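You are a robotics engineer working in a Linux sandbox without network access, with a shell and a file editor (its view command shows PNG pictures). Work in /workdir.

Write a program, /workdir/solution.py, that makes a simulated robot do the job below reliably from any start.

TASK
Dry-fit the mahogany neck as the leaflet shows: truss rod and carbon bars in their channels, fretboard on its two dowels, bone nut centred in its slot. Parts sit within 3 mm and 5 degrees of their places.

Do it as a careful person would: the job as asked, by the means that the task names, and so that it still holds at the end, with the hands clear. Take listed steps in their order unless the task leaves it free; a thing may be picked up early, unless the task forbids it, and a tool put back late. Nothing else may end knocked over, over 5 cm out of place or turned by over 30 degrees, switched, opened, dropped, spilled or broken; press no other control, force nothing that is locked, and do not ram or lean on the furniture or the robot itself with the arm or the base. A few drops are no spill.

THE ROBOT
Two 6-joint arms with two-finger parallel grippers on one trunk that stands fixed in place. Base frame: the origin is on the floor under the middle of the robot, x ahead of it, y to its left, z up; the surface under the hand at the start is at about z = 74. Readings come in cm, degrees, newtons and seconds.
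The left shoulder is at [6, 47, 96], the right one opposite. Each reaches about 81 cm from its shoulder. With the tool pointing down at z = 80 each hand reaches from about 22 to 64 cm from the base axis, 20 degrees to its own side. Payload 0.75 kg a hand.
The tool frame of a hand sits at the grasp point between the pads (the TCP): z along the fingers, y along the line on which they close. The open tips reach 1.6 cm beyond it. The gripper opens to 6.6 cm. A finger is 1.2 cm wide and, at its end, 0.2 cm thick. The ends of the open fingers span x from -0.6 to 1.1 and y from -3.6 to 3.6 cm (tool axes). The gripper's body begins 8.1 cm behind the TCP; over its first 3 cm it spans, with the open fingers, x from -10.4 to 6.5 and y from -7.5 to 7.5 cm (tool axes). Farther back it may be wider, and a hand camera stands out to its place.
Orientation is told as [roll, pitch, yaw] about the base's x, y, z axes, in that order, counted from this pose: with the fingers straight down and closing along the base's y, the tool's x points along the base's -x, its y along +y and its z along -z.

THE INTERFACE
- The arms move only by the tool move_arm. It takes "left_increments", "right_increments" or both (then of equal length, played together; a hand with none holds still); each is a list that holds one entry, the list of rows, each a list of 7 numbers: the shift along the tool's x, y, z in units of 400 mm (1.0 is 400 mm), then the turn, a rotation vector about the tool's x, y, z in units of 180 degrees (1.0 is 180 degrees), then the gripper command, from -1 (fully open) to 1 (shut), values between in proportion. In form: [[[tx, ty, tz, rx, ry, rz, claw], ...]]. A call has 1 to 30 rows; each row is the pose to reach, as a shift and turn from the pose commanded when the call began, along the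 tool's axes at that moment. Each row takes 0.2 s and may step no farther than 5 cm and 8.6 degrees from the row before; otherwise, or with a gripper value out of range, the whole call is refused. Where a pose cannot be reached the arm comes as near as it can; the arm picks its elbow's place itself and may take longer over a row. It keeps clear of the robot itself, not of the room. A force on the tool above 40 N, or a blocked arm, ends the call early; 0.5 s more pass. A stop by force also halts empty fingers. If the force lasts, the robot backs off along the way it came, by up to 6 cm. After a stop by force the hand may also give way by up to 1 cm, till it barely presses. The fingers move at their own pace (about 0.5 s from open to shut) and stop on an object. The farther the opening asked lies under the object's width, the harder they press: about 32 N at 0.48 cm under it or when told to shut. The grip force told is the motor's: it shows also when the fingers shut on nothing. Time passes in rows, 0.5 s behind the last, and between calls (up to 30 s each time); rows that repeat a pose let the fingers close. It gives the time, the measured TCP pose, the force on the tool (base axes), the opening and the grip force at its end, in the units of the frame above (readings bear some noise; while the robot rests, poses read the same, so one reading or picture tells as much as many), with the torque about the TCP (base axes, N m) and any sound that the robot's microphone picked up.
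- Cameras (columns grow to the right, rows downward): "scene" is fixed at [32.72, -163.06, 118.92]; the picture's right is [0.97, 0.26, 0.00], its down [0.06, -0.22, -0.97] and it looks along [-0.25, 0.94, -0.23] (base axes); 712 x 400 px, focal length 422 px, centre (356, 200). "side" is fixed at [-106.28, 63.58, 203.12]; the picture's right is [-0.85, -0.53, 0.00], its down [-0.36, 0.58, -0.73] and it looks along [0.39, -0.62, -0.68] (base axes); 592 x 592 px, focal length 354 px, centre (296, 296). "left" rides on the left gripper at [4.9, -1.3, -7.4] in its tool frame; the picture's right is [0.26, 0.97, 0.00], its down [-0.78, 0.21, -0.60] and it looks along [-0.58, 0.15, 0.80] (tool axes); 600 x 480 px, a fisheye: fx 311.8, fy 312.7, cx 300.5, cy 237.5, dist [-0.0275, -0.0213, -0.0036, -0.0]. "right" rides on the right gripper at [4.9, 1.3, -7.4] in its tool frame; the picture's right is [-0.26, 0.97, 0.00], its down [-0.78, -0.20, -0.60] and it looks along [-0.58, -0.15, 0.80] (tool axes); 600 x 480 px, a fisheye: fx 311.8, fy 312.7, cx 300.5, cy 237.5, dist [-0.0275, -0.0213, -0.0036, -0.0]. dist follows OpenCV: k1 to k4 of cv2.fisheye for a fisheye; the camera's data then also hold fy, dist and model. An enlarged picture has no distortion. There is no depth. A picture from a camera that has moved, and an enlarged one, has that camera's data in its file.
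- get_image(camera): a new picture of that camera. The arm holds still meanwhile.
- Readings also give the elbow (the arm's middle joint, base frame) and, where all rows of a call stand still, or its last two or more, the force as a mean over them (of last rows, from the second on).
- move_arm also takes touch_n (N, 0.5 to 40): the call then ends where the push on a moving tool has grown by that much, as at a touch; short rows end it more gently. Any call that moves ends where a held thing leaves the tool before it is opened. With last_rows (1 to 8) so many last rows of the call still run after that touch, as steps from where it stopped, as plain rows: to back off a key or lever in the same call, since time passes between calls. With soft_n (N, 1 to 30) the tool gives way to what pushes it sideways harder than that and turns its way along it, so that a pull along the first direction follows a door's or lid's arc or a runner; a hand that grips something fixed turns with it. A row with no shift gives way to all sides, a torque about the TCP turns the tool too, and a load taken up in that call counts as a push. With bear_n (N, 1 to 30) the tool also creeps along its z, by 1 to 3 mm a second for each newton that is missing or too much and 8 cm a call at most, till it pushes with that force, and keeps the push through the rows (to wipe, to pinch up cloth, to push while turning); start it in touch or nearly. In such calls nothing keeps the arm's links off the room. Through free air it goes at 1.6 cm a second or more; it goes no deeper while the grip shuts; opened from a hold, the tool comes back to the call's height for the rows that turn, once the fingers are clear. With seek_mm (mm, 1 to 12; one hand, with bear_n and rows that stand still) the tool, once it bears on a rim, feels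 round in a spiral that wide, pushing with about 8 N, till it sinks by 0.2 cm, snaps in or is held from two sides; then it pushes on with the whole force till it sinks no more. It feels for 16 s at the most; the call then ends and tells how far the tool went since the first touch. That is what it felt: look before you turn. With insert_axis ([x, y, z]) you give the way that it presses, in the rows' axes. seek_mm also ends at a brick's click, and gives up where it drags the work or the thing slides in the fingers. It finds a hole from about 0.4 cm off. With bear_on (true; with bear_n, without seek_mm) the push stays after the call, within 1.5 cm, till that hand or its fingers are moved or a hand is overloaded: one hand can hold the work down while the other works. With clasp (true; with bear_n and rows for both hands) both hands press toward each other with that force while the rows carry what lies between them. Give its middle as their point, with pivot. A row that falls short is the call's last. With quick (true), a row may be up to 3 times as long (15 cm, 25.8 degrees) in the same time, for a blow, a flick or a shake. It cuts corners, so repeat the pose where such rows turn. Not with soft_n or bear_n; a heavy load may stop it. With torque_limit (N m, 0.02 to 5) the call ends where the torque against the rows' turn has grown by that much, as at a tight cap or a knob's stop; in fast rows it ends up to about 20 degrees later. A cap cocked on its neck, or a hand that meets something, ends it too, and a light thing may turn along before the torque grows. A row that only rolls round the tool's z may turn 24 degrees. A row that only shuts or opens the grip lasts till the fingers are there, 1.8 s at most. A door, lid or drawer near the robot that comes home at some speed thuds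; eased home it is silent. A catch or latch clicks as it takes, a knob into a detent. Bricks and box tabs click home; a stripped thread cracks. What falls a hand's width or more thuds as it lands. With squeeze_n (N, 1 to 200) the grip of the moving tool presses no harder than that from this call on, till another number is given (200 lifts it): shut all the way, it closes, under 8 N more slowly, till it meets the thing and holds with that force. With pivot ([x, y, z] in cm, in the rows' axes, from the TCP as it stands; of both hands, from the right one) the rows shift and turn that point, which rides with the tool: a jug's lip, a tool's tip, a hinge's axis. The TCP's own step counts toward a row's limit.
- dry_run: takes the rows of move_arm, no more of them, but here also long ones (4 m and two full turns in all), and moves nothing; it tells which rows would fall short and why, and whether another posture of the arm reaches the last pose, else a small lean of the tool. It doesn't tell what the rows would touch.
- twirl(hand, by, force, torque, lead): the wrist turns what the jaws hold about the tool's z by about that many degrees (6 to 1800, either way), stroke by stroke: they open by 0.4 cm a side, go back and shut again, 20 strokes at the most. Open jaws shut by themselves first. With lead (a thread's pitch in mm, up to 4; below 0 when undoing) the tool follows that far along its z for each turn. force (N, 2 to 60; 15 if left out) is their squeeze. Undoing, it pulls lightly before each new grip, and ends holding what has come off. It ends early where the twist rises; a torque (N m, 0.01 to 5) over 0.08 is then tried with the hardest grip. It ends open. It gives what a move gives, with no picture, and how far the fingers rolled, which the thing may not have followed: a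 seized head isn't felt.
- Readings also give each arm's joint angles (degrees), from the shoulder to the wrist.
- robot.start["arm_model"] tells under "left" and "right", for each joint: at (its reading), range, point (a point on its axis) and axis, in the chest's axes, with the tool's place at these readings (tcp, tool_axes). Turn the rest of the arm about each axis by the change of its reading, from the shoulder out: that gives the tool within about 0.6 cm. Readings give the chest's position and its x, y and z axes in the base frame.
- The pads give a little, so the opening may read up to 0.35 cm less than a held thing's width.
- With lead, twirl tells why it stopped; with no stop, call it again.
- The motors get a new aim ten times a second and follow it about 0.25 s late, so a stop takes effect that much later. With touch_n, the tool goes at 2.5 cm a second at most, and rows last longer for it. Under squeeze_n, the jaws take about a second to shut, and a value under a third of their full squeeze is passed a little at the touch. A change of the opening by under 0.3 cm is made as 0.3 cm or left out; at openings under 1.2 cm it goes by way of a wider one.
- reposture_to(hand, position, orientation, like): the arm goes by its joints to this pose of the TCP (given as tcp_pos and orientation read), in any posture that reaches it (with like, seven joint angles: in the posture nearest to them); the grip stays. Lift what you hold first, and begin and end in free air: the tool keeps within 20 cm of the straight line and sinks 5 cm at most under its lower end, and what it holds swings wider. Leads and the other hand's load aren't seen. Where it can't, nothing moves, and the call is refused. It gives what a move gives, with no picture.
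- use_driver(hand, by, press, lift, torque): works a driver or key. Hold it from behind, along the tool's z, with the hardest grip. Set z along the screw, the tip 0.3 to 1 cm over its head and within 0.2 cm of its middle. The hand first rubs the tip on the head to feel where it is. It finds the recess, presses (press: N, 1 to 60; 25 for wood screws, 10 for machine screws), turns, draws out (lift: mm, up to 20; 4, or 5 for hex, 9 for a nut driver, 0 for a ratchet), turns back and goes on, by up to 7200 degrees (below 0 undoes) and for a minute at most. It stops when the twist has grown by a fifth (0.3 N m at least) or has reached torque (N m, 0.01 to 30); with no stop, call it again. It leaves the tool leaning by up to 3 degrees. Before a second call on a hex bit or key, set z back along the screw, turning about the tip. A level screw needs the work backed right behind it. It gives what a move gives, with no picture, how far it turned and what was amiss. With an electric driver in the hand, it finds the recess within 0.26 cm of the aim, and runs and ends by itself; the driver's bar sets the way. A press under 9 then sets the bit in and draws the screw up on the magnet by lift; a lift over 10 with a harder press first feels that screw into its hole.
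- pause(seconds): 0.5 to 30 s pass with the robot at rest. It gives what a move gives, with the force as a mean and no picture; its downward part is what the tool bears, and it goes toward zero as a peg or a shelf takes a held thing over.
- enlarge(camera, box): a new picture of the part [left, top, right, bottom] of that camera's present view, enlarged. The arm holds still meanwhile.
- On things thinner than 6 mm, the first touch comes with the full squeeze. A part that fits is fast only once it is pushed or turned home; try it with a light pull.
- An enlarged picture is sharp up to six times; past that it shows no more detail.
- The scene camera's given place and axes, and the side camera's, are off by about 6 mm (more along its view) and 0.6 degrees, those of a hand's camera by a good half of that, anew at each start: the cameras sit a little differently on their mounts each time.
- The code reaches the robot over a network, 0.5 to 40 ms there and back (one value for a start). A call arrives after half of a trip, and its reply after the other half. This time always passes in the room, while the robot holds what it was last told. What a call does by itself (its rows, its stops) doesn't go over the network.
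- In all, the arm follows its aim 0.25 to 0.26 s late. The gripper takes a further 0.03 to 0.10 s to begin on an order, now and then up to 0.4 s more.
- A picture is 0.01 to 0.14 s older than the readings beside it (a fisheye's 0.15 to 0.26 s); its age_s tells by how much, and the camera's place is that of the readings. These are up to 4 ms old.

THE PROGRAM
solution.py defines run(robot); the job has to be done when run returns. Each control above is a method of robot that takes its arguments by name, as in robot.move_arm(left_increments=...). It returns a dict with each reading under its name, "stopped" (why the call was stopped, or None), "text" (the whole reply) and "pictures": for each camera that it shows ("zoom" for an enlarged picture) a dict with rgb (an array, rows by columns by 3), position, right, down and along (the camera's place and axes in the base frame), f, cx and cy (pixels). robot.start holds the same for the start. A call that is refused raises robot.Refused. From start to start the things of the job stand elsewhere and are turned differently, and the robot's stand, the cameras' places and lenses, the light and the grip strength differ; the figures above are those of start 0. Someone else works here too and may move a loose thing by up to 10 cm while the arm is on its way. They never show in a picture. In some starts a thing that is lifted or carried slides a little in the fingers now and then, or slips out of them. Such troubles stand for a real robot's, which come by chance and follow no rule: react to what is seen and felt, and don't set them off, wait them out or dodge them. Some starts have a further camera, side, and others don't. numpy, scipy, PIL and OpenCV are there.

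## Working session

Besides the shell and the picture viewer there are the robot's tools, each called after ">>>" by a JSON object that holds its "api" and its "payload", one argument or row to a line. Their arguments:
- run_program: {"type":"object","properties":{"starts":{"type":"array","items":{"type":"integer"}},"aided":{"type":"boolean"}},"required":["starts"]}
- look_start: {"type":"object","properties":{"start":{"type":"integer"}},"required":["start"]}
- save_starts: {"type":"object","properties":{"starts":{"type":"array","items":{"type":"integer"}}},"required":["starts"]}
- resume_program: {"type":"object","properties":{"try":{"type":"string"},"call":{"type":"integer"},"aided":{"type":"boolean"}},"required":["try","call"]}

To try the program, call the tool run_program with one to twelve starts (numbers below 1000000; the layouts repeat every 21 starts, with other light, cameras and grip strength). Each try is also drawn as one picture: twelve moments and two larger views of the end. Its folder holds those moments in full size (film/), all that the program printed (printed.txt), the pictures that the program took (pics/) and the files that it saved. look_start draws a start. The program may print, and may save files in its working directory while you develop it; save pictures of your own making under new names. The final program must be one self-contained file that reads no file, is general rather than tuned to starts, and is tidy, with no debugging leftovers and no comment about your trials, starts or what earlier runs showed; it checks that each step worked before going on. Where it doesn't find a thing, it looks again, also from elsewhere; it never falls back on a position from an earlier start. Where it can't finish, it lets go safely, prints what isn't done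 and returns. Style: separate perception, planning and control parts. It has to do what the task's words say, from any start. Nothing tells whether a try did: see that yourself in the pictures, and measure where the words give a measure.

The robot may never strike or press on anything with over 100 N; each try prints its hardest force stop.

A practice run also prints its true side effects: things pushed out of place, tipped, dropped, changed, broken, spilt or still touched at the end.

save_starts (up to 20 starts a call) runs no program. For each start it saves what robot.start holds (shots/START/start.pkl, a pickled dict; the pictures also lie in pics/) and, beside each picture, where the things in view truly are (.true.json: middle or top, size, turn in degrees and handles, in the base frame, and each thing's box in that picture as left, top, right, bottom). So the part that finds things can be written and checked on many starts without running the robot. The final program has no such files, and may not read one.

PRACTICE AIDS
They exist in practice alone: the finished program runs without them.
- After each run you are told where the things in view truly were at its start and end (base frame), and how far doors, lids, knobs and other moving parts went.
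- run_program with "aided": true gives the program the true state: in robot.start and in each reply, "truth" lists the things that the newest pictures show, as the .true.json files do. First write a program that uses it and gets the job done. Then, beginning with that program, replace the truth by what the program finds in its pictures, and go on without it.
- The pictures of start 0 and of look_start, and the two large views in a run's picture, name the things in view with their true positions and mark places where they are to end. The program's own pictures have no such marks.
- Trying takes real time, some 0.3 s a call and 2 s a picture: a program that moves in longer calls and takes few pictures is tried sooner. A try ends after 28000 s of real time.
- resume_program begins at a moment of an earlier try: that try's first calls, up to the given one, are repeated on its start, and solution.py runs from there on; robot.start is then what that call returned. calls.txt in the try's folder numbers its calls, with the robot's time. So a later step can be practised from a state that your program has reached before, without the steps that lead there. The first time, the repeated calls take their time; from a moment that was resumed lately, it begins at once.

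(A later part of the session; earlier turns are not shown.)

```bash
cd /workdir; cat src/30_perception*
```

```text
# ======================================================================================================
# Perception: fits the models' edges to pictures, and searches pictures for the neck and the parts
# ======================================================================================================
class View:
    """One picture, with its lens, its camera's place and the bodies that hide something in it.

    Its doubt is the covariance of that place, for twists about the frame's origin. The fingers are in the camera's frame.
    """

    def __init__(self, picture):
        self.picture = picture
        self.height, self.width = picture["rgb"].shape[:2]
        self.focal = picture["f"]
        self.reported = frame(picture["position"], picture["right"], picture["down"], picture["along"])
        self.place = self.reported
        self.doubt = np.zeros((6, 6))
        self.q = None
        self.fingers = []
        self.screens = []

    @property
    def eye(self):
        return origin(self.place)

    def pixels(self, points):
        local = (points - self.eye) @ self.place[:3, :3]
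        lens = self.picture
        if lens.get("model") == "fisheye":
            radius = np.maximum(norm(local[..., :2]), 1e-9)
            angle = np.arctan2(radius, local[..., 2])
            bent = angle * np.polyval([*lens["dist"][::-1], 1], np.minimum(angle, 1.2) ** 2)
            flat = local[..., :2] * (bent / radius)[..., None] * (lens["f"], lens["fy"])
        else:
            flat = local[..., :2] / np.maximum(local[..., 2:], 1e-3) * lens["f"]
        return flat + (lens["cx"] - 0.5, lens["cy"] - 0.5)

    def shows(self, points, margin=4, beyond=0.0):
        """Tells which points lie in the picture and behind no body, with no finger up to so far beyond them."""
        pixels, sight = self.pixels(points), unit(points - self.eye)
        seen = np.all((pixels > margin) & (pixels < (self.width - margin, self.height - margin)), axis=-1)
        seen &= sight @ self.place[:3, 2] > 0.55
        for finger in self.fingers:
            seen[seen] = ~finger.at(self.place).hides(self.eye, (points + beyond * sight)[seen], 0.04)
        for solid in self.screens:
            seen[seen] = ~solid.hides(self.eye, points[seen], -0.05)
        return seen

    def colours(self, pixels, blur=0.6):
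        image = cv2.GaussianBlur(self.picture["rgb"].astype(np.float32), (0, 0), blur)
        grid = pixels.reshape(len(pixels), -1, 2).astype(np.float32)
        colours = cv2.remap(image, grid, None, cv2.INTER_LINEAR, borderMode=cv2.BORDER_REPLICATE)
        return colours.reshape(*pixels.shape[:-1], 3)


def log_colour(colours):
    return np.log(colours + 15)


def placed(edges, place):
    moved = edges.copy()
    moved["point"] = carry(place, edges["point"])
    for name in ("tangent", "inward", "faces"):
        moved[name] = edges[name] @ place[:3, :3].T
    return moved


def visible_edges(view, shape, place):
    """The samples of a shape that a view should show."""
    eye = point(inverse(place), view.eye)
    edges = shape.edges[shape.edges["spacing"] * view.focal >= shape.gap * norm(shape.edges["point"] - eye)]
    sight = unit(edges["point"] - eye)
    facing = dot(edges["faces"], sight[:, None]) < 0
    edges = edges[(facing[:, 0] != facing[:, 1]) & (abs(dot(sight, edges["tangent"])) < 0.97)]
    edges = edges[view.shows(carry(place, edges["point"]), beyond=4)]
    for solid in shape.solids:
        edges = edges[~solid.hides(eye, edges["point"], -0.04)]
    return edges


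@dataclass
class Matches:
    """Model points, each with the plane through the camera and the picture edge found for it."""
    points: np.ndarray
    eyes: np.ndarray
    normals: np.ndarray
    pixel: np.ndarray
    found: np.ndarray
    crosswise: np.ndarray

    def misses(self, place):
        return dot(carry(place, self.points) - self.eyes, self.normals)

    def slopes(self, place, pivot):
        return np.hstack([self.normals, np.cross(carry(place, self.points) - pivot, self.normals)])


def match_edges(view, shape, place, reach):
    """Looks for the picture's edge within reach (cm) to either side of each visible sample."""
    local = visible_edges(view, shape, place)
    if len(local) == 0:
        return Matches(*np.zeros((3, 0, 3)), np.zeros(0), *np.zeros((2, 0), bool))
    edges = placed(local, place)
    points, sight = edges["point"], edges["point"] - view.eye
    across = unit(np.cross(sight, edges["tangent"]))
    across *= np.where(dot(across, edges["inward"]) < 0, -1, 1)[:, None]
    pixels = view.pixels(points)
    pixel = norm(sight) / view.focal
    slope = (view.pixels(points + pixel[:, None] * across) - pixels)
    span = np.clip(reach / pixel, 2.5, 60)
    step = max(0.6, span.max() / 30)
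    offsets = step * np.arange(-int(span.max() / step) - 5, int(span.max() / step) + 6)
    profile = view.colours(pixels[:, None] + offsets[:, None] * slope[:, None], max(0.6, step))
    change = gaussian_filter1d(log_colour(profile), 1.7, axis=1, order=1) * 5
    strength = np.where(edges["contrast"].any(axis=1)[:, None], dot(change, edges["contrast"][:, None]),
                        0.6 * norm(change))
    peaks = (strength >= np.roll(strength, 1, 1)) & (strength > np.roll(strength, -1, 1)) & (strength > 0.07)
    peaks &= abs(offsets) <= span[:, None]
    merit = peaks * np.sqrt(abs(strength)) * np.exp(-(offsets / span[:, None]) ** 2)
    rows, best = np.arange(len(points))[:, None], merit.argmax(axis=1).clip(5, len(offsets) - 6)[:, None]
    window = best + np.arange(-4, 5)
    rise = gaussian_filter1d(profile, 1.0, axis=1, order=1)
    weight = np.maximum(dot(rise[rows, window], rise[rows, best]), 0) ** 2 + 1e-9
    offset = dot(weight, offsets[window]) / weight.sum(axis=1)
    normals = unit(np.cross(sight + (offset * pixel)[:, None] * across, edges["tangent"]))
    normals *= np.sign(dot(normals, across))[:, None]
    return Matches(local["point"], np.tile(view.eye, (len(points), 1)), normals, pixel, peaks.any(axis=1),
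                   abs(local["tangent"] @ shape.axis) < 0.7)


@dataclass
class Fit:
    """A pose, what the pictures tell about it (for twists about the pivot), and how well they bear it out."""
    place: np.ndarray
    information: np.ndarray
    support: float = 0.0
    count: int = 0
    cross_support: float = 0.0
    cross_count: int = 0

    @property
    def quality(self):
        """The share of edges that fit, lowered where the few edges across the shape's length do not."""
        return min(self.support, (self.cross_support * self.cross_count + 4) / (self.cross_count + 4) + 0.25)

    @property
    def merit(self):
        """Ranks fits to the same pictures: edges that fit count for it, the others against it."""
        return (self.support - 0.3) * self.count + 4 * (self.cross_support - 0.15) * self.cross_count


def fit_shape(views, shape, guess, doubt, reaches, pivot=None):
    """Moves a shape from its guessed pose onto the pictures' edges, searching ever nearer.

    The doubt is the guess's six standard deviations or its covariance. Each view may have its own small
    errors: a twist, and an outline too wide or too narrow.
    """
    pivot = origin(guess) if pivot is None else pivot
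    least = np.diag(spread(shape.fuzz * (0.3 + abs(guess[0, 3]) / 10), 0.001) ** 2)
    prior = block_diag(np.diag(doubt ** -2.0) if doubt.ndim == 1 else np.linalg.inv(doubt),
                       *(block_diag(np.linalg.inv(repivoted(view.doubt, pivot) + least), shape.fuzz ** -2) for view in views))
    place, errors = guess, np.zeros((len(views), 7))
    for reach in reaches:
        groups = [match_edges(view, shape, twisted(place, error[:6], pivot), reach) for view, error in zip(views, errors)]
        matches = Matches(*(np.concatenate(column) for column in zip(*(vars(group).values() for group in groups))))
        if len(matches.points) == 0:
            return Fit(guess, np.zeros((6, 6)))
        by_error = block_diag(*(np.column_stack([group.slopes(place, pivot), -np.ones(len(group.points))]) for group in groups))
        noise, cross = np.hypot(0.4 * matches.pixel, 0.012), matches.crosswise
        share = np.minimum(0.5, 40 / np.where(cross, cross.sum(), (~cross).sum()))
        for shrink in (0.6, 0.4, 0.25, 0.2):
            misses = matches.misses(place) + by_error @ errors.ravel()
            weights = matches.found * share / (np.maximum(noise, reach * shrink) ** 2 + misses ** 2)
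            slopes = np.hstack([matches.slopes(place, pivot), by_error])
            information = slopes.T @ (weights[:, None] * slopes) + prior
            pull = slopes.T @ (weights * misses) + prior @ np.r_[twist_between(guess, place, pivot), errors.ravel()]
            step = -np.linalg.solve(information, pull)
            place, errors = twisted(place, step[:6], pivot), errors + step[6:].reshape(-1, 7)
    close = matches.found & (abs(matches.misses(place) + by_error @ errors.ravel()) < 3 * noise)
    return Fit(place, np.linalg.inv(np.linalg.inv(information)[:6, :6]) - prior[:6, :6], close.mean(), len(close),
               close[cross].sum() / max(cross.sum(), 1), cross.sum())


def narrowing(reach):
    """Search widths that shrink from the given one."""
    return [*np.geomspace(reach, 0.06, int(np.log(reach / 0.06) / 0.5) + 2), 0.06]


def plane_grid(xs, ys, z, cell):
    x, y = np.meshgrid(np.arange(*xs, cell), np.arange(*ys, cell), indexing="ij")
    return np.stack([x, y, np.full_like(x, z)], axis=-1)


def search_neck(view, guess, shift, yaws, pitches, cell):
    """Correlates the neck's edges with a picture laid flat; returns the neck's pose as that view has it."""
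    eye, camera = point(inverse(guess), view.eye), view.place
    view.place = inverse(guess) @ camera
    edges = NECK.edges[NECK.edges["spacing"] >= cell]
    facing = dot(edges["faces"], (edges["point"] - eye)[:, None]) < 0
    edges = edges[(facing[:, 0] != facing[:, 1]) & ~NECK.solids[1].hides(eye, edges["point"], -0.04)]
    flat = eye + (edges["point"] - eye) * ((NECK_TOP - eye[2]) / (edges["point"][:, 2:] - eye[2]))
    low, high = flat.min(axis=0)[:2] - cell, flat.max(axis=0)[:2] + cell
    template = np.zeros((*np.ceil((high - low) / cell).astype(int), 2), np.float32)
    np.add.at(template, tuple(np.round((flat[:, :2] - low) / cell).astype(int).T),
              unit(edges["inward"][:, :2]) * (1, 3) * np.sign(edges["contrast"][:, :1]))
    grid = plane_grid((low[0] - shift, high[0] + shift), (low[1] - shift, high[1] + shift), NECK_TOP, cell)
    clear = finger_free(view).astype(np.float32)
    start, best = view.place, (-np.inf, None)
    for yaw, pitch in itertools.product(yaws, pitches):
        view.place = twisted(start, (0, 0, 0, pitch * DEG, 0, yaw * DEG), eye)
        pixels = view.pixels(grid).astype(np.float32)
        light = cv2.GaussianBlur(log_colour(view.colours(pixels)) @ np.float32(LIGHT), (0, 0), 1.2)
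        slope = np.stack(np.gradient(light), axis=-1)
        slope *= (cv2.remap(clear, pixels, None, cv2.INTER_NEAREST) / (norm(slope) + 0.03))[..., None]
        _, score, _, corner = cv2.minMaxLoc(cv2.matchTemplate(slope, template, cv2.TM_CCORR))
        if score > best[0]:
            best = score, shifted(view.place, (shift - corner[1] * cell, shift - corner[0] * cell, 0))
    view.place = camera
    return camera @ inverse(best[1])


def finger_free(view):
    """A mask of the picture that is 0 on the hand's own fingers and at the dark rim of the lens."""
    dark = (cv2.GaussianBlur(view.picture["rgb"], (0, 0), 1.5).max(axis=2) < 80).astype(np.uint8)
    disc = cv2.getStructuringElement(cv2.MORPH_ELLIPSE, (19, 19))
    large = cv2.dilate(cv2.morphologyEx(dark, cv2.MORPH_OPEN, disc), disc) & dark
    return 1 - cv2.dilate(large, np.ones((9, 9), np.uint8))


def ramp(values, low, high):
    return np.clip((values - low) / (high - low), 0, 1)


def on_bench(points, margin):
    return (points[..., 0] > BENCH_X[0] + margin) & (points[..., 1] < BENCH_Y[1] - margin)


def colour_classes(view):
    """How black, azure, white and brown each pixel is, judged against the bench's wood; None if that is not seen."""
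    bench = plane_grid((BENCH_X[0] + 1, 16), (BENCH_Y[0] + 1, BENCH_Y[1] - 1), 0, 0.7).reshape(-1, 3)
    bench = bench[view.shows(bench)]
    if len(bench) < 60:
        return None
    wood = np.median(log_colour(view.colours(view.pixels(bench)[None]))[0], axis=0)
    colour = log_colour(cv2.GaussianBlur(view.picture["rgb"].astype(np.float32), (0, 0), 0.7)) - wood
    light, cool = colour[..., 0], colour[..., 2] - colour[..., 0]
    neutral = ramp(cool, 0.95, 0.75)
    return np.stack([ramp(light, -0.45, -0.8) * ramp(cool, -0.05, 0.15) * neutral, ramp(cool, 0.7, 1.0),
                     ramp(cool, 0.1, 0.24) * ramp(light, -0.6, -0.4) * neutral, ramp(cool, -0.06, -0.18)], axis=-1)


class Chart:
    """The space just above the bench in cells, each with the share of views that see a colour there."""
    CELL, LEVEL = 0.2, 0.4
    LOW, HIGH = np.array([-25, -40, 0.2]), np.array([27, 38, 5.1])

    def __init__(self, views, sticks=()):
        """The sticks, given by their two ends, are left out of every picture."""
        coarse = plane_grid(*np.transpose([self.LOW[:2] + 0.5, self.HIGH[:2]]), 0, 1.0)
        self.levels = np.arange(self.LOW[2], self.HIGH[2], self.LEVEL)
        size = (5 * coarse.shape[1], 5 * coarse.shape[0])
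        sums = np.zeros((len(self.levels), *size[::-1], 4), np.float32)
        self.cover = np.zeros(sums.shape[:-1], np.float32)
        for view in views:
            classes, clear = colour_classes(view), finger_free(view).astype(np.float32)
            for spot in (spot for ends in sticks for spot in np.linspace(*ends, 90)):
                if unit(spot - view.eye) @ view.place[:3, 2] > 0.5:
                    radius = 0.62 * view.focal / ((spot - view.eye) @ view.place[:3, 2]) + 1.5
                    cv2.circle(clear, view.pixels(spot).round().astype(int).tolist(), int(radius), 0, -1)
            for level, z in enumerate(self.levels if classes is not None else ()):
                points = coarse + z * Z
                weight = ramp(norm(points - view.eye) ** 2 / view.focal / (view.eye[2] - z), 0.26, 0.12)
                weight *= on_bench(view.eye + (points - view.eye) * view.eye[2] / (view.eye[2] - z), 0.4)
                weight[weight > 0] *= view.shows(points[weight > 0])
                pixels = cv2.resize(view.pixels(points).astype(np.float32), size)
                weight = cv2.resize(weight.astype(np.float32), size) * cv2.remap(clear, pixels, None, cv2.INTER_NEAREST)
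                sums[level] += cv2.remap(classes.astype(np.float32), pixels, None, cv2.INTER_LINEAR) * weight[..., None]
                self.cover[level] += weight
        self.shares = sums / (self.cover[..., None] + 0.6)

    def scores(self, stance, places):
        """How well the colours bear out a shape in one of its stances, at each of many poses."""
        attitude, marks = stance
        cells = (carry(places, marks[:, :3] @ attitude) - self.LOW) / (self.CELL, self.CELL, self.LEVEL) - (0.5, 0.5, 0)
        index = [cells[..., 2].clip(0), cells[..., 0], cells[..., 1], np.broadcast_to(marks[:, 3], cells.shape[:-1])]
        return map_coordinates(self.shares, index, order=1) @ marks[:, 4]

    def score(self, shape, place):
        """The best score at a pose, or just above it for a shape that is sunk into the neck."""
        return max(self.scores(stance, shifted(place, np.outer((0, 0.5), Z))).max() for stance in shape.stances)

    def peaks(self, marks, yaws, count):
        """The best (x, y, yaw) for probes, on the chart as seen from above."""
        flat = self.shares.max(axis=0)
        best, best_yaw = np.full(flat.shape[:2], -1.0), np.zeros(flat.shape[:2])
        for yaw in yaws:
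            cells = np.round((marks[:, :3] @ turn(yaw, Z).T)[:, :2] / self.CELL).astype(int)
            half, score = abs(cells).max(axis=0), 0
            for colour in np.unique(marks[:, 3]):
                kernel, chosen = np.zeros(2 * half + 1, np.float32), marks[:, 3] == colour
                np.add.at(kernel, tuple((cells[chosen] + half).T), marks[chosen, 4])
                score = score + cv2.filter2D(flat[..., int(colour)], -1, kernel, borderType=cv2.BORDER_CONSTANT)
            best_yaw[score > best] = yaw
            best = np.maximum(best, score)
        cells = np.argwhere(best == maximum_filter(best, 7))
        cells = cells[np.argsort(-best[tuple(cells.T)])[:count]]
        return [(*(self.LOW[:2] + (cell + 0.5) * self.CELL), best_yaw[tuple(cell)]) for cell in cells]

    def search(self, shape, yaws, tilts, count, solids):
        """Likely poses of a shape that rests on the bench or on one of the solids, as (score, pose), the best first."""
        found = []
        for attitude, marks in shape.stances:
            for x, y, yaw in self.peaks(marks, yaws * DEG, count):
                turned = turn(yaw, Z) @ turn(np.array(tilts) * DEG, X) @ attitude
                lowest = carry(pose(rotation=turned), shape.corners)[..., 2].min(axis=-1)
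                lifts = np.arange(0, NECK_TOP + 0.7, 0.1)[:, None] - lowest
                places = pose((x, y, 0) + lifts[..., None] * Z, turned).reshape(-1, 4, 4)
                scores = self.scores((attitude, marks), places)
                resting = (i for i in np.argsort(-scores)[:30] if rests_on(shape, places[i], solids))
                found += [(scores[i], places[i]) for i in itertools.islice(resting, 1)]
        return sorted(found, key=lambda entry: -entry[0])

    def erase(self, solid):
        """Forgets the colours under and around a solid."""
        cells = plane_grid(*np.transpose([self.LOW[:2] + self.CELL / 2, self.HIGH[:2]]), self.LOW[2], self.CELL)
        self.shares[:, solid.distance(cells) < 1] = 0

    def leaflet(self):
        """The leaflet as an obstacle, from the large white patch behind the neck; None if there is none."""
        white = (self.shares[0, ..., WHITE] > 0.45).astype(np.uint8)
        white[:int((8 - self.LOW[0]) / self.CELL)] = 0
        count, labels, boxes, _ = cv2.connectedComponentsWithStats(cv2.morphologyEx(white, cv2.MORPH_OPEN, np.ones((7, 7))))
        if count < 2 or boxes[1:, cv2.CC_STAT_WIDTH].max() * self.CELL < 15:
            return None
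        patch = labels == 1 + boxes[1:, cv2.CC_STAT_WIDTH].argmax()
        columns = np.flatnonzero(patch.any(axis=0))
        xs, ys = (self.LOW[:2] + np.column_stack([patch.argmax(axis=0)[columns], columns]) * self.CELL).T
        slope, offset = siegelslopes(xs, ys)
        return leaflet_solid(np.array([(offset + slope * y, y, 0) for y in ys[[0, -1]]]))


def rests_on(shape, place, solids):
    """Tells whether a shape touches the bench or a solid and sticks in none."""
    return -0.35 < clearance(carry(place, shape.wires), [BENCH, *solids]) < 0.3


def near_views(views, shape, place, count=12):
    """The views that show a shape most sharply."""
    points = carry(place, shape.wires[::max(1, len(shape.wires) // 40)])
    worth = [view.shows(points).mean() * view.focal / norm(view.eye - origin(place)) for view in views]
    return [views[i] for i in np.argsort(worth)[::-1][:count] if worth[i] > 0]
```

```bash
cd /workdir; cat src/40_calibration* src/50_planning*
```

```text
# ======================================================================================================
# Calibration: the arms' kinematics, and how the true pose of a hand follows from its readings
# ======================================================================================================
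JOINTS = [0, 1, 3, 4, 5, 6]


class Linkage:
    """The ideal kinematics of an arm with a spherical wrist, in the base frame."""

    def __init__(self, model, chest):
        points, axes = np.array(model["point"])[JOINTS] + chest, np.array(model["axis"])[JOINTS]
        tool = frame(np.array(model["tcp"]) + chest, *model["tool_axes"])
        self.shoulder, self.crank = points[1], 0.0
        self.upper, self.fore, self.hand = norm(np.diff([*points[[1, 2, 4]], origin(tool)], axis=0))
        q = self.inverse(tool)
        self.signs = np.sign(dot(self.chain(q)[2], axes))
        self.crank = q[1] - self.signs[1] * model["at"][1] * DEG

    def chain(self, q):
        """The tool's pose, and a point on and the direction of each joint's axis."""
        swing = turn(q[..., 0], Z)
        forearm = swing @ turn(q[..., 1] + q[..., 2], Y)
        rolled = forearm @ turn(q[..., 3], Z)
        tool = rolled @ turn(q[..., 4], Y) @ turn(q[..., 5], Z)
        elbow = self.shoulder + self.upper * (swing @ turn(q[..., 1] + self.crank, Y))[..., 2]
        wrist = elbow + self.fore * forearm[..., 2]
        points = np.broadcast_arrays(self.shoulder, self.shoulder, elbow, wrist, wrist, wrist)
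        axes = swing[..., 2], swing[..., 1], swing[..., 1], forearm[..., 2], rolled[..., 1], tool[..., 2]
        return pose(wrist + self.hand * tool[..., 2], tool), np.stack(points, axis=-2), np.stack(axes, axis=-2)

    def forward(self, q):
        return self.chain(q)[0]

    def jacobian(self, q):
        tool, points, axes = self.chain(q)
        return np.hstack([np.cross(axes, origin(tool) - points), axes]).T

    def inverse(self, tool):
        """Joint angles with the elbow up and the wrist bent down; a pose too far away gets a straight elbow."""
        way = origin(tool) - self.hand * tool[..., :3, 2] - self.shoulder
        swing = np.arctan2(way[..., 1], way[..., 0])
        cosine = (dot(way, way) - self.upper ** 2 - self.fore ** 2) / (2 * self.upper * self.fore)
        bend = np.arccos(np.clip(cosine, -1, 1))
        lean = np.arctan2(norm(way[..., :2]), way[..., 2])
        lean = lean - np.arctan2(self.fore * np.sin(bend), self.upper + self.fore * cosine.clip(-1, 1))
        rest = turn(-lean - bend, Y) @ turn(-swing, Z) @ tool[..., :3, :3]
        wrist = (np.arctan2(rest[..., 1, 2], rest[..., 0, 2]), np.arccos(rest[..., 2, 2].clip(-1, 1)),
                 np.arctan2(rest[..., 2, 1], -rest[..., 2, 0]))
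        return np.stack([swing, lean - self.crank, bend + self.crank, *wrist], axis=-1)


class Calibration:
    """Maps joint readings to the true tool pose in the neck frame, and learns from every look at the neck.

    The model has a base pose, joint offsets, sag under gravity and a tool offset. What it leaves over is
    interpolated between looks from similar postures. Old looks count less, since the neck may get nudged.
    """
    PRIOR = np.r_[spread((8, 8, 0.7), (0.4, 0.4, 8)), spread(2.5 * DEG, 2.5), np.array([0.4, 0.4, 2, 2]) * DEG / 40,
                  spread(0.08, 0.15)]
    LOCAL = np.diag(spread(0.05, 0.1) ** 2)
    NOISE = np.diag(spread(0.012, 0.03) ** 2)
    AGEING = np.diag(spread(0.012, 0.02) ** 2)

    def __init__(self, linkage, base):
        self.linkage, self.base = linkage, base
        self.values, self.covariance = np.zeros(len(self.PRIOR)), np.diag(self.PRIOR ** 2)
        self.postures, self.tools, self.errors, self.weights = np.zeros((0, 6)), [], [], np.zeros((0, 6))

    def mounting(self, values=None):
        values = self.values if values is None else values
        return twisted(self.base, values[:6], point(self.base, self.linkage.shoulder))

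    def slack(self, q, values):
        tool, points, axes = self.linkage.chain(q)
        arms = np.cross(axes, point(tool, (0, 0, -10))[..., None, :] - points)[..., 2]
        return values[6:12] - arms * np.r_[0, values[12:16], 0]

    def modelled(self, q, values):
        tool = self.linkage.forward(q + self.slack(q, values))
        return self.mounting(values) @ tool @ twisted(np.eye(4), values[16:], np.zeros(3))

    def kinship(self, q):
        apart = (q[..., None, :] - self.postures) / (np.array([20, 20, 25, 35, 35, 60]) * DEG)
        return np.exp(-0.5 * dot(apart, apart))

    def tool(self, q):
        tool = self.modelled(q, self.values)
        return twisted(tool, self.kinship(q) @ self.weights @ self.LOCAL, origin(tool))

    def joints(self, tool, rounds=4):
        """The readings at which the tool truly has these poses."""
        back = inverse(self.mounting())
        wanted = self.linkage.inverse(back @ tool)
        q = wanted - self.values[6:12]
        for _ in range(rounds):
            q = q + (wanted - self.linkage.inverse(back @ self.tool(q)) + np.pi) % (2 * np.pi) - np.pi
        return q

    def slopes(self, q):
        tool = self.modelled(q, self.values)
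        return np.stack([twist_between(tool, self.modelled(q, self.values + step), origin(tool)) / step.sum()
                         for step in np.diag(self.PRIOR * 1e-3)], axis=-1)

    def doubt(self, q):
        """The covariance of the tool's pose, for twists about the TCP."""
        slopes = self.slopes(q)
        return slopes @ self.covariance @ slopes.T + 2 * self.LOCAL

    def learn(self, q, tool, covariance):
        self.postures = np.vstack([self.postures, q])
        self.tools.append(tool)
        self.errors = [error + self.AGEING for error in self.errors] + [covariance + self.NOISE]
        if len(self.tools) > 50:
            spare = np.triu(self.kinship(self.postures), 1).sum(axis=1).argmax()
            self.postures = np.delete(self.postures, spare, axis=0)
            del self.tools[spare], self.errors[spare]
        trust = np.linalg.inv(np.kron(self.kinship(self.postures), self.LOCAL) + block_diag(*self.errors))
        for last in (False, False, False, True):
            modelled = self.modelled(self.postures, self.values)
            misses = twist_between(modelled, np.array(self.tools), origin(modelled)).ravel()
            if last:
                self.weights = (trust @ misses).reshape(-1, 6)
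                return
            slopes = self.slopes(self.postures).reshape(len(misses), -1)
            self.covariance = np.linalg.inv(slopes.T @ trust @ slopes + np.diag(self.PRIOR ** -2))
            self.values = self.values + self.covariance @ (slopes.T @ trust @ misses - self.values / self.PRIOR ** 2)
# ======================================================================================================
# Planning: postures, clearances, routes, viewpoints and grasps
# ======================================================================================================
FINGER_POINTS = np.vstack([FINGER[0].wires(0.3), FINGER[1].wires(1.2)])
PALM_POINTS = np.vstack([solid.wires(2.0) for solid in (*PALM, LENS_HOUSING)])


def strain(q):
    """How awkward postures are: about 0 if easy, infinite if out of range or near a singularity."""
    q = q / DEG
    margins = np.stack([100 - abs(q[..., 0]), 68.2 - q[..., 1], q[..., 1] + 40, q[..., 2] - 24, 155 - q[..., 2],
                        120 - abs(q[..., 3]), q[..., 4] - 16, 118 - q[..., 4], 165 - abs(q[..., 5])], axis=-1)
    return np.where(margins.min(axis=-1) > 0, np.exp(-np.maximum(margins, 0) / 6).sum(axis=-1), np.inf)


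def gripper_solids(tool, opening):
    return [solid.at(tool) for solid in (*finger_solids(opening), *PALM, LENS_HOUSING)]


def finger_points(opening):
    return np.vstack([carry(place, FINGER_POINTS) for place in finger_places(opening)])


def arm_balls(linkage, q):
    """Balls that enclose an arm: centres in the base frame, and radii."""
    tool, joints, _ = linkage.chain(q)
    links = [joints[..., a, :] * (1 - t) + joints[..., a + 1, :] * t for a in (1, 2) for t in (0.25, 0.5, 0.75, 1)]
    hand = carry(tool, [(0, 0, -15), (0, 4.5, -9.5), (0, -4.5, -9.5), (-7.5, 0, -12), (4, 0, -9), (0, 0, -3)])
    return np.concatenate([np.stack(links, axis=-2), hand], axis=-2), np.r_[[4.5] * 8, 5, 4.5, 4.5, 4, 3.5, 5.5]


def arm_gap(hand, q, other, other_q):
    (mine, radii), (theirs, _) = arm_balls(hand.linkage, q), arm_balls(other.linkage, other_q)
    return (norm(mine[..., None, :] - theirs) - radii[:, None] - radii).min(axis=(-1, -2))


def home_posture(hand):
    return hand.linkage.inverse(pose((26, 0.85 * hand.linkage.shoulder[1], 100), turn(np.pi, Y)))


def joint_steps(start, end):
    count = int(np.ceil(np.max(abs(end - start) / (np.array([3, 3, 4, 6, 6, 7]) * DEG)))) + 1
    return np.linspace(start, end, count + 1)[1:]


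def plan_route(hand, goal, solids, other):
    """Joint readings that lead up, across and down to a tool pose, as low as is safe; None if there are none."""
    start, joints = hand.tool, hand.calibration.joints
    body = np.vstack([finger_points(hand.opening)[::3], PALM_POINTS])
    if hand.held:
        body = np.vstack([body, carry(hand.held.hold, hand.held.shape.wires[::3])])
    slight = norm(twist_between(start, goal, origin(start))[3:]) < 50 * DEG
    for height in (0, 5.5, 7, 9, 12, 16):
        top, over = (shifted(end, Z * max(0, height - carry(end, body)[:, 2].min())) for end in (start, goal))
        if slight:
            across = joints(between(top, over, 3, 6 * DEG))
        else:
            across = joint_steps(joints(top), joints(over))
        if not np.isfinite(strain(across)).all():
            across = joint_steps(joints(top), joints(over))
        if clearance(carry(hand.calibration.tool(across), body), [BENCH, *solids]) < 1.8:
            continue
        path = np.vstack([joints(between(start, top, 1.2, DEG)), across, joints(between(over, goal, 1.2, DEG))])
        gaps = arm_gap(hand, path, other, other.q)
        if np.isfinite(strain(path[len(path) // 2:])).all() and gaps.min() > min(3.0, gaps[0] - 0.5):
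            return path
    return None


def sight_information(camera, shape, place, screens):
    """What a sharp picture of this camera would tell about a shape's pose, leaving aside its apparent size."""
    eye, edges = origin(camera), placed(shape.edges[shape.edges["spacing"] > 0.03 * min(shape.size.max(), 20)], place)
    facing = dot(edges["faces"], (edges["point"] - eye)[:, None]) < 0
    edges = edges[(facing[:, 0] != facing[:, 1]) & (unit(edges["point"] - eye) @ camera[:3, 2] > 0.75)]
    for solid in screens:
        edges = edges[~solid.hides(eye, edges["point"], -0.05)]
    sight = edges["point"] - eye
    across = np.cross(unit(sight), edges["tangent"])
    slopes = np.column_stack([across, np.cross(edges["point"] - origin(place), across), np.sign(dot(across, edges["inward"]))])
    slopes /= np.hypot(0.08, 0.004 * norm(sight))[:, None]
    full = slopes.T @ slopes
    return full[:6, :6] - np.outer(full[6, :6], full[6, :6]) / (full[6, 6] + shape.fuzz ** -2)


def viewpoints(hand, spot, solids, other, other_postures):
    """Safe tool poses that show a spot clear of the fingers: (eye, tool pose, effort) for each eye."""
    sights = np.array([turn(around * DEG, Z) @ turn(-up * DEG, Y) @ X
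                       for up in (28, 40, 54, 70, 84) for around in range(0, 360, 24 if up < 60 else 60)])
    eyes = np.vstack([spot + distance * sights for distance in (20, 27, 36, 47)])
    ahead = unit(spot - eyes)
    level = unit(np.cross(ahead, Z))
    upright = np.stack([np.cross(level, ahead), level, ahead], axis=-1)
    rotations = upright[:, None] @ turn(np.arange(8) * np.pi / 4, Z) @ turn(14 * DEG, Y)
    tools = pose(eyes[:, None] - rotations @ origin(hand.mount), rotations)
    q = hand.calibration.joints(tools, rounds=0)
    effort = 2 * strain(q) + 0.15 * norm(q - hand.q) + 0.3 * abs(q[..., 3])
    landmarks = carry(inverse(tools), [(0, y, NECK_TOP) for y in (-31, -26, -18, -8, 2, 10, 15, 22, 29)])
    shown = unit(landmarks - origin(hand.mount)) @ hand.mount[:3, 2] > 0.72
    for finger in finger_solids(FULL_OPENING):
        shown &= ~finger.hides(origin(hand.mount), landmarks, 0.2)
    effort += 0.25 * (~shown).sum(axis=-1)
    for other_q in other_postures:
        effort[arm_gap(hand, q, other, other_q) < 6] = np.inf
    body, found = np.vstack([finger_points(FULL_OPENING)[::12], PALM_POINTS[::3]]), []
    for eye, choices, efforts in zip(eyes, tools, effort):
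        tool = choices[efforts.argmin()]
        points = carry(tool, body)
        if efforts.min() < 5 and points[:, 2].min() > 9 and clearance(points, solids) > 2.9:
            found.append((eye, tool, efforts.min()))
    return found


def best_viewpoints(observer, worker, shape, place, marks, slack, solids):
    """Two rankings of tool poses, whose best together best make up for what the worker's camera cannot tell.

    The observer turns to the first of the marks, and all of them are to be found within their slack.
    """
    marks = carry(place, marks)
    screens = [solid for solid in solids if solid.distance(marks).min() < 10] + gripper_solids(worker.tool, worker.opening)
    known = 0.5 * sight_information(worker.tool @ worker.mount, shape, place, screens) + np.diag(spread(0.3, 4) ** -2)
    options = viewpoints(observer, marks[0], solids, worker, [worker.q])
    if not options:
        return []
    eyes, tools, efforts = map(np.array, zip(*options))
    gains = np.array([sight_information(tool @ observer.mount, shape, place, screens) for tool in tools])
    slopes = point_slopes(marks - origin(place)) / np.ravel(slack)[:, None]
    errors = np.einsum("ij,abji->ab", slopes.T @ slopes, np.linalg.inv(known + gains + gains[:, None]))
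    efforts += norm(eyes - marks[0]) / 15
    costs = 4 * np.log(errors) + efforts + efforts[:, None] + 1.5 * dot(*np.broadcast_arrays(
        unit(eyes - marks[0]), unit(eyes - marks[0])[:, None])) ** 2
    pair = sorted(np.unravel_index(costs.argmin(), costs.shape), key=lambda i: -norm(origin(tools[i] - observer.tool)))
    return [tools[np.argsort(costs[partner])[:5]] for partner in pair]


def open_width(width):
    return min(FULL_OPENING, width + 1.0)


def roomy_width(tool, width, solids):
    """An opening that keeps the fingers as far from a part as from what is around it."""
    wider = (min(FULL_OPENING, width + 2 * gap) for gap in (1.4, 1.1, 0.8))
    return next((opening for opening in wider if clearance(carry(tool, finger_points(opening)), solids) > (opening - width) / 3),
                open_width(width))


def way_out(tool):
    """The steepest way up along which the pads keep their distance from what lies between them."""
    return unit(Z - tool[2, 1] * tool[:3, 1])


def finger_room(tool, width, solids):
    """The fingers' least distance from the solids between gripping and letting go."""
    return clearance(carry(tool, np.vstack([finger_points(width), finger_points(open_width(width))])), [BENCH, *solids])


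def crowding(tool, width, solids, least):
    """A cost for gripping or letting go at a pose; infinite if the hand has no room there."""
    room, above = finger_room(tool, width, solids), shifted(tool, 2.4 * way_out(tool))
    if room < least or finger_room(above, width, solids) < 0.7 or clearance(carry(tool, PALM_POINTS), [BENCH, *solids]) < 1:
        return np.inf
    return 0.1 / (max(room, 0) + 0.1)


@dataclass
class Transfer:
    """A way to bring a part elsewhere: the hand, the grasp, and the part's equivalent poses that go with it."""
    cost: float = np.inf
    hand: object = None
    grasp: np.ndarray = None
    start: np.ndarray = None
    goal: np.ndarray = None


def plan_transfer(hands, kind, start, goal, solids, seat, limit=25.0):
    """The cheapest grasp that both takes a part from its start and sinks it far enough into its goal."""
    best, raised = Transfer(limit), max(seat - 0.1, 0.05) * Z
    for hand in hands:
        ends = []
        for place, lift in ((start, 0 * Z), (goal, raised)):
            places = place @ kind.symmetries
            tools = shifted(places @ kind.grasps["tool"][:, None], lift)
            costs = np.full(tools.shape[:2], np.inf)
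            steep = tools[..., 2, 2] < -0.52
            costs[steep] = strain(hand.calibration.joints(tools[steep], rounds=1)) + (1 + tools[steep][:, 2, 2])
            ends.append((places, tools, costs))
        bounds = kind.grasps["cost"] + ends[0][2].min(axis=1) + ends[1][2].min(axis=1)
        for index in np.argsort(bounds)[:250]:
            if bounds[index] >= best.cost:
                break
            grasp, chosen = kind.grasps[index], []
            total = grasp["cost"]
            for (places, tools, costs), least in zip(ends, (0.06, 0.02)):
                cheapest = np.inf, None
                for variant in np.argsort(costs[index]):
                    if total + costs[index, variant] < best.cost and costs[index, variant] < cheapest[0]:
                        cost = costs[index, variant] + crowding(tools[index, variant], grasp["width"], solids, least)
                        cheapest = min(cheapest, (cost, places[variant]), key=lambda entry: entry[0])
                total += cheapest[0]
                chosen.append(cheapest[1])
            if total < best.cost:
                best = Transfer(total, hand, grasp, *chosen)
    return best if best.hand else Transfer()


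def release_height(tool, width, solids, most):
    """How far above its pose at the goal the tool has to stop, so that the fingers touch nothing."""
    heights = np.arange(0, most + 0.3, 0.03)
    return next((height for height in heights if finger_room(shifted(tool, height * Z), width, solids) > 0.03), np.inf)


def plan_press(hands, spot, solids):
    """The hand and tool pose that best put the shut fingertips on a spot."""
    leans = [turn(heading * DEG, Z) @ POINTING_DOWN @ turn(pitch * DEG, Y)
             for heading in range(0, 360, 30) for pitch in signed(15, 30, 45)]
    corners = TIP - np.outer(np.sign(np.round(np.array(leans)[:, 2, 0], 3)), X) * np.ptp(TIP_X) / 2
    tools = pose(spot - dot(np.array(leans), corners[:, None]), np.array(leans))
    costs = np.array([strain(hand.calibration.joints(tools, rounds=1)) for hand in hands]) + 8 * (1 + tools[:, 2, 2])
    costs[:, [clearance(carry(tool, PALM_POINTS), solids) < 1 for tool in tools]] = np.inf
    if costs.min() == np.inf:
        raise Trouble("no hand can press there")
    hand, tool = np.unravel_index(costs.argmin(), costs.shape)
    return hands[hand], tools[tool]


def resting_places(part, rod_rest, solids):
    """Free places near the robot where a part can be put down, the likeliest first."""
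    shape, places = part.shape, []
    if not part.kind.long:
        spots = sorted(itertools.product(range(-20, -7, 3), range(-28, 29, 4)), key=lambda spot: abs(spot[1] - 12))
        places = [pose((*spot, shape.size[2] / 2), turn(yaw * DEG, Z)) for spot in spots for yaw in (90, 45, 135)]
    elif rod_rest is not None:
        rotation = UPRIGHT if rod_rest[1, 1] > 0 else HALF_TURN
        height = ROD_REST.size[2] + shape.size[2] / 2
        places = [rod_rest @ pose((x, y, height), rotation) for y in signed(4) for x in signed(2.5)]
    least = 0.1 if part.kind.long else 2.5
    return (place for place in places if clearance(carry(shifted(place, 0.15 * Z), shape.wires), solids) > least)


def easiest_pose(hand, place, solids):
    """Of the held part's equivalent poses at a place, the one that suits the hand best; None if none does."""
    part = hand.held
    places = place @ part.kind.symmetries
    tools = places @ inverse(part.hold)
    costs = strain(hand.calibration.joints(tools)) + [crowding(tool, part.width, solids, -0.3) for tool in tools]
    return places[costs.argmin()] if np.isfinite(costs.min()) else None


def wiggle(across, depth, radius=0.3):
    """Shifts that rock a part down in a way that dies out: to and fro across a groove, or else in circles."""
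    shares = np.arange(1, 25) / 24
    sway = (turn(6 * np.pi * shares, Z) @ X) * (across if any(across) else 1)
    return radius * sway * np.minimum(1, np.minimum(6 * shares, 3 * (1 - shares)))[:, None] - np.outer(shares, depth * Z)


def feeling(across, attempt):
    """Where to offer a long part beside its seat, and the shifts that then take it in: down, with a wiggle or with a rub."""
    down = np.outer(np.arange(1, 5) * 0.1, -Z)
    if not any(across):
        return 0 * Z, np.vstack([down[:3], down[2] + wiggle(across, 0.35, 0.3 + 0.06 * (attempt % 3))])
    if attempt % 3 == 0:
        return 0 * Z, np.outer(np.arange(1, 8) * 0.1, -Z)
    across, shares = np.array(across, float), np.arange(1, 13) / 12
    over = down[-1] + np.outer(shares, 0.8 * across - 0.3 * Z)
    return -0.15 * across, np.vstack([down, over, over[-1] - np.outer(shares[2::3], 0.55 * across + 0.1 * Z)])


def scatter(across, attempt):
    """Where to offer a small part beside its seat: at first right on it, then a little off in ever new directions."""
    return 0.07 * min(1, attempt / 2) * (turn(2.4 * attempt, Z) @ Y) * (across if any(across) else 1)
```

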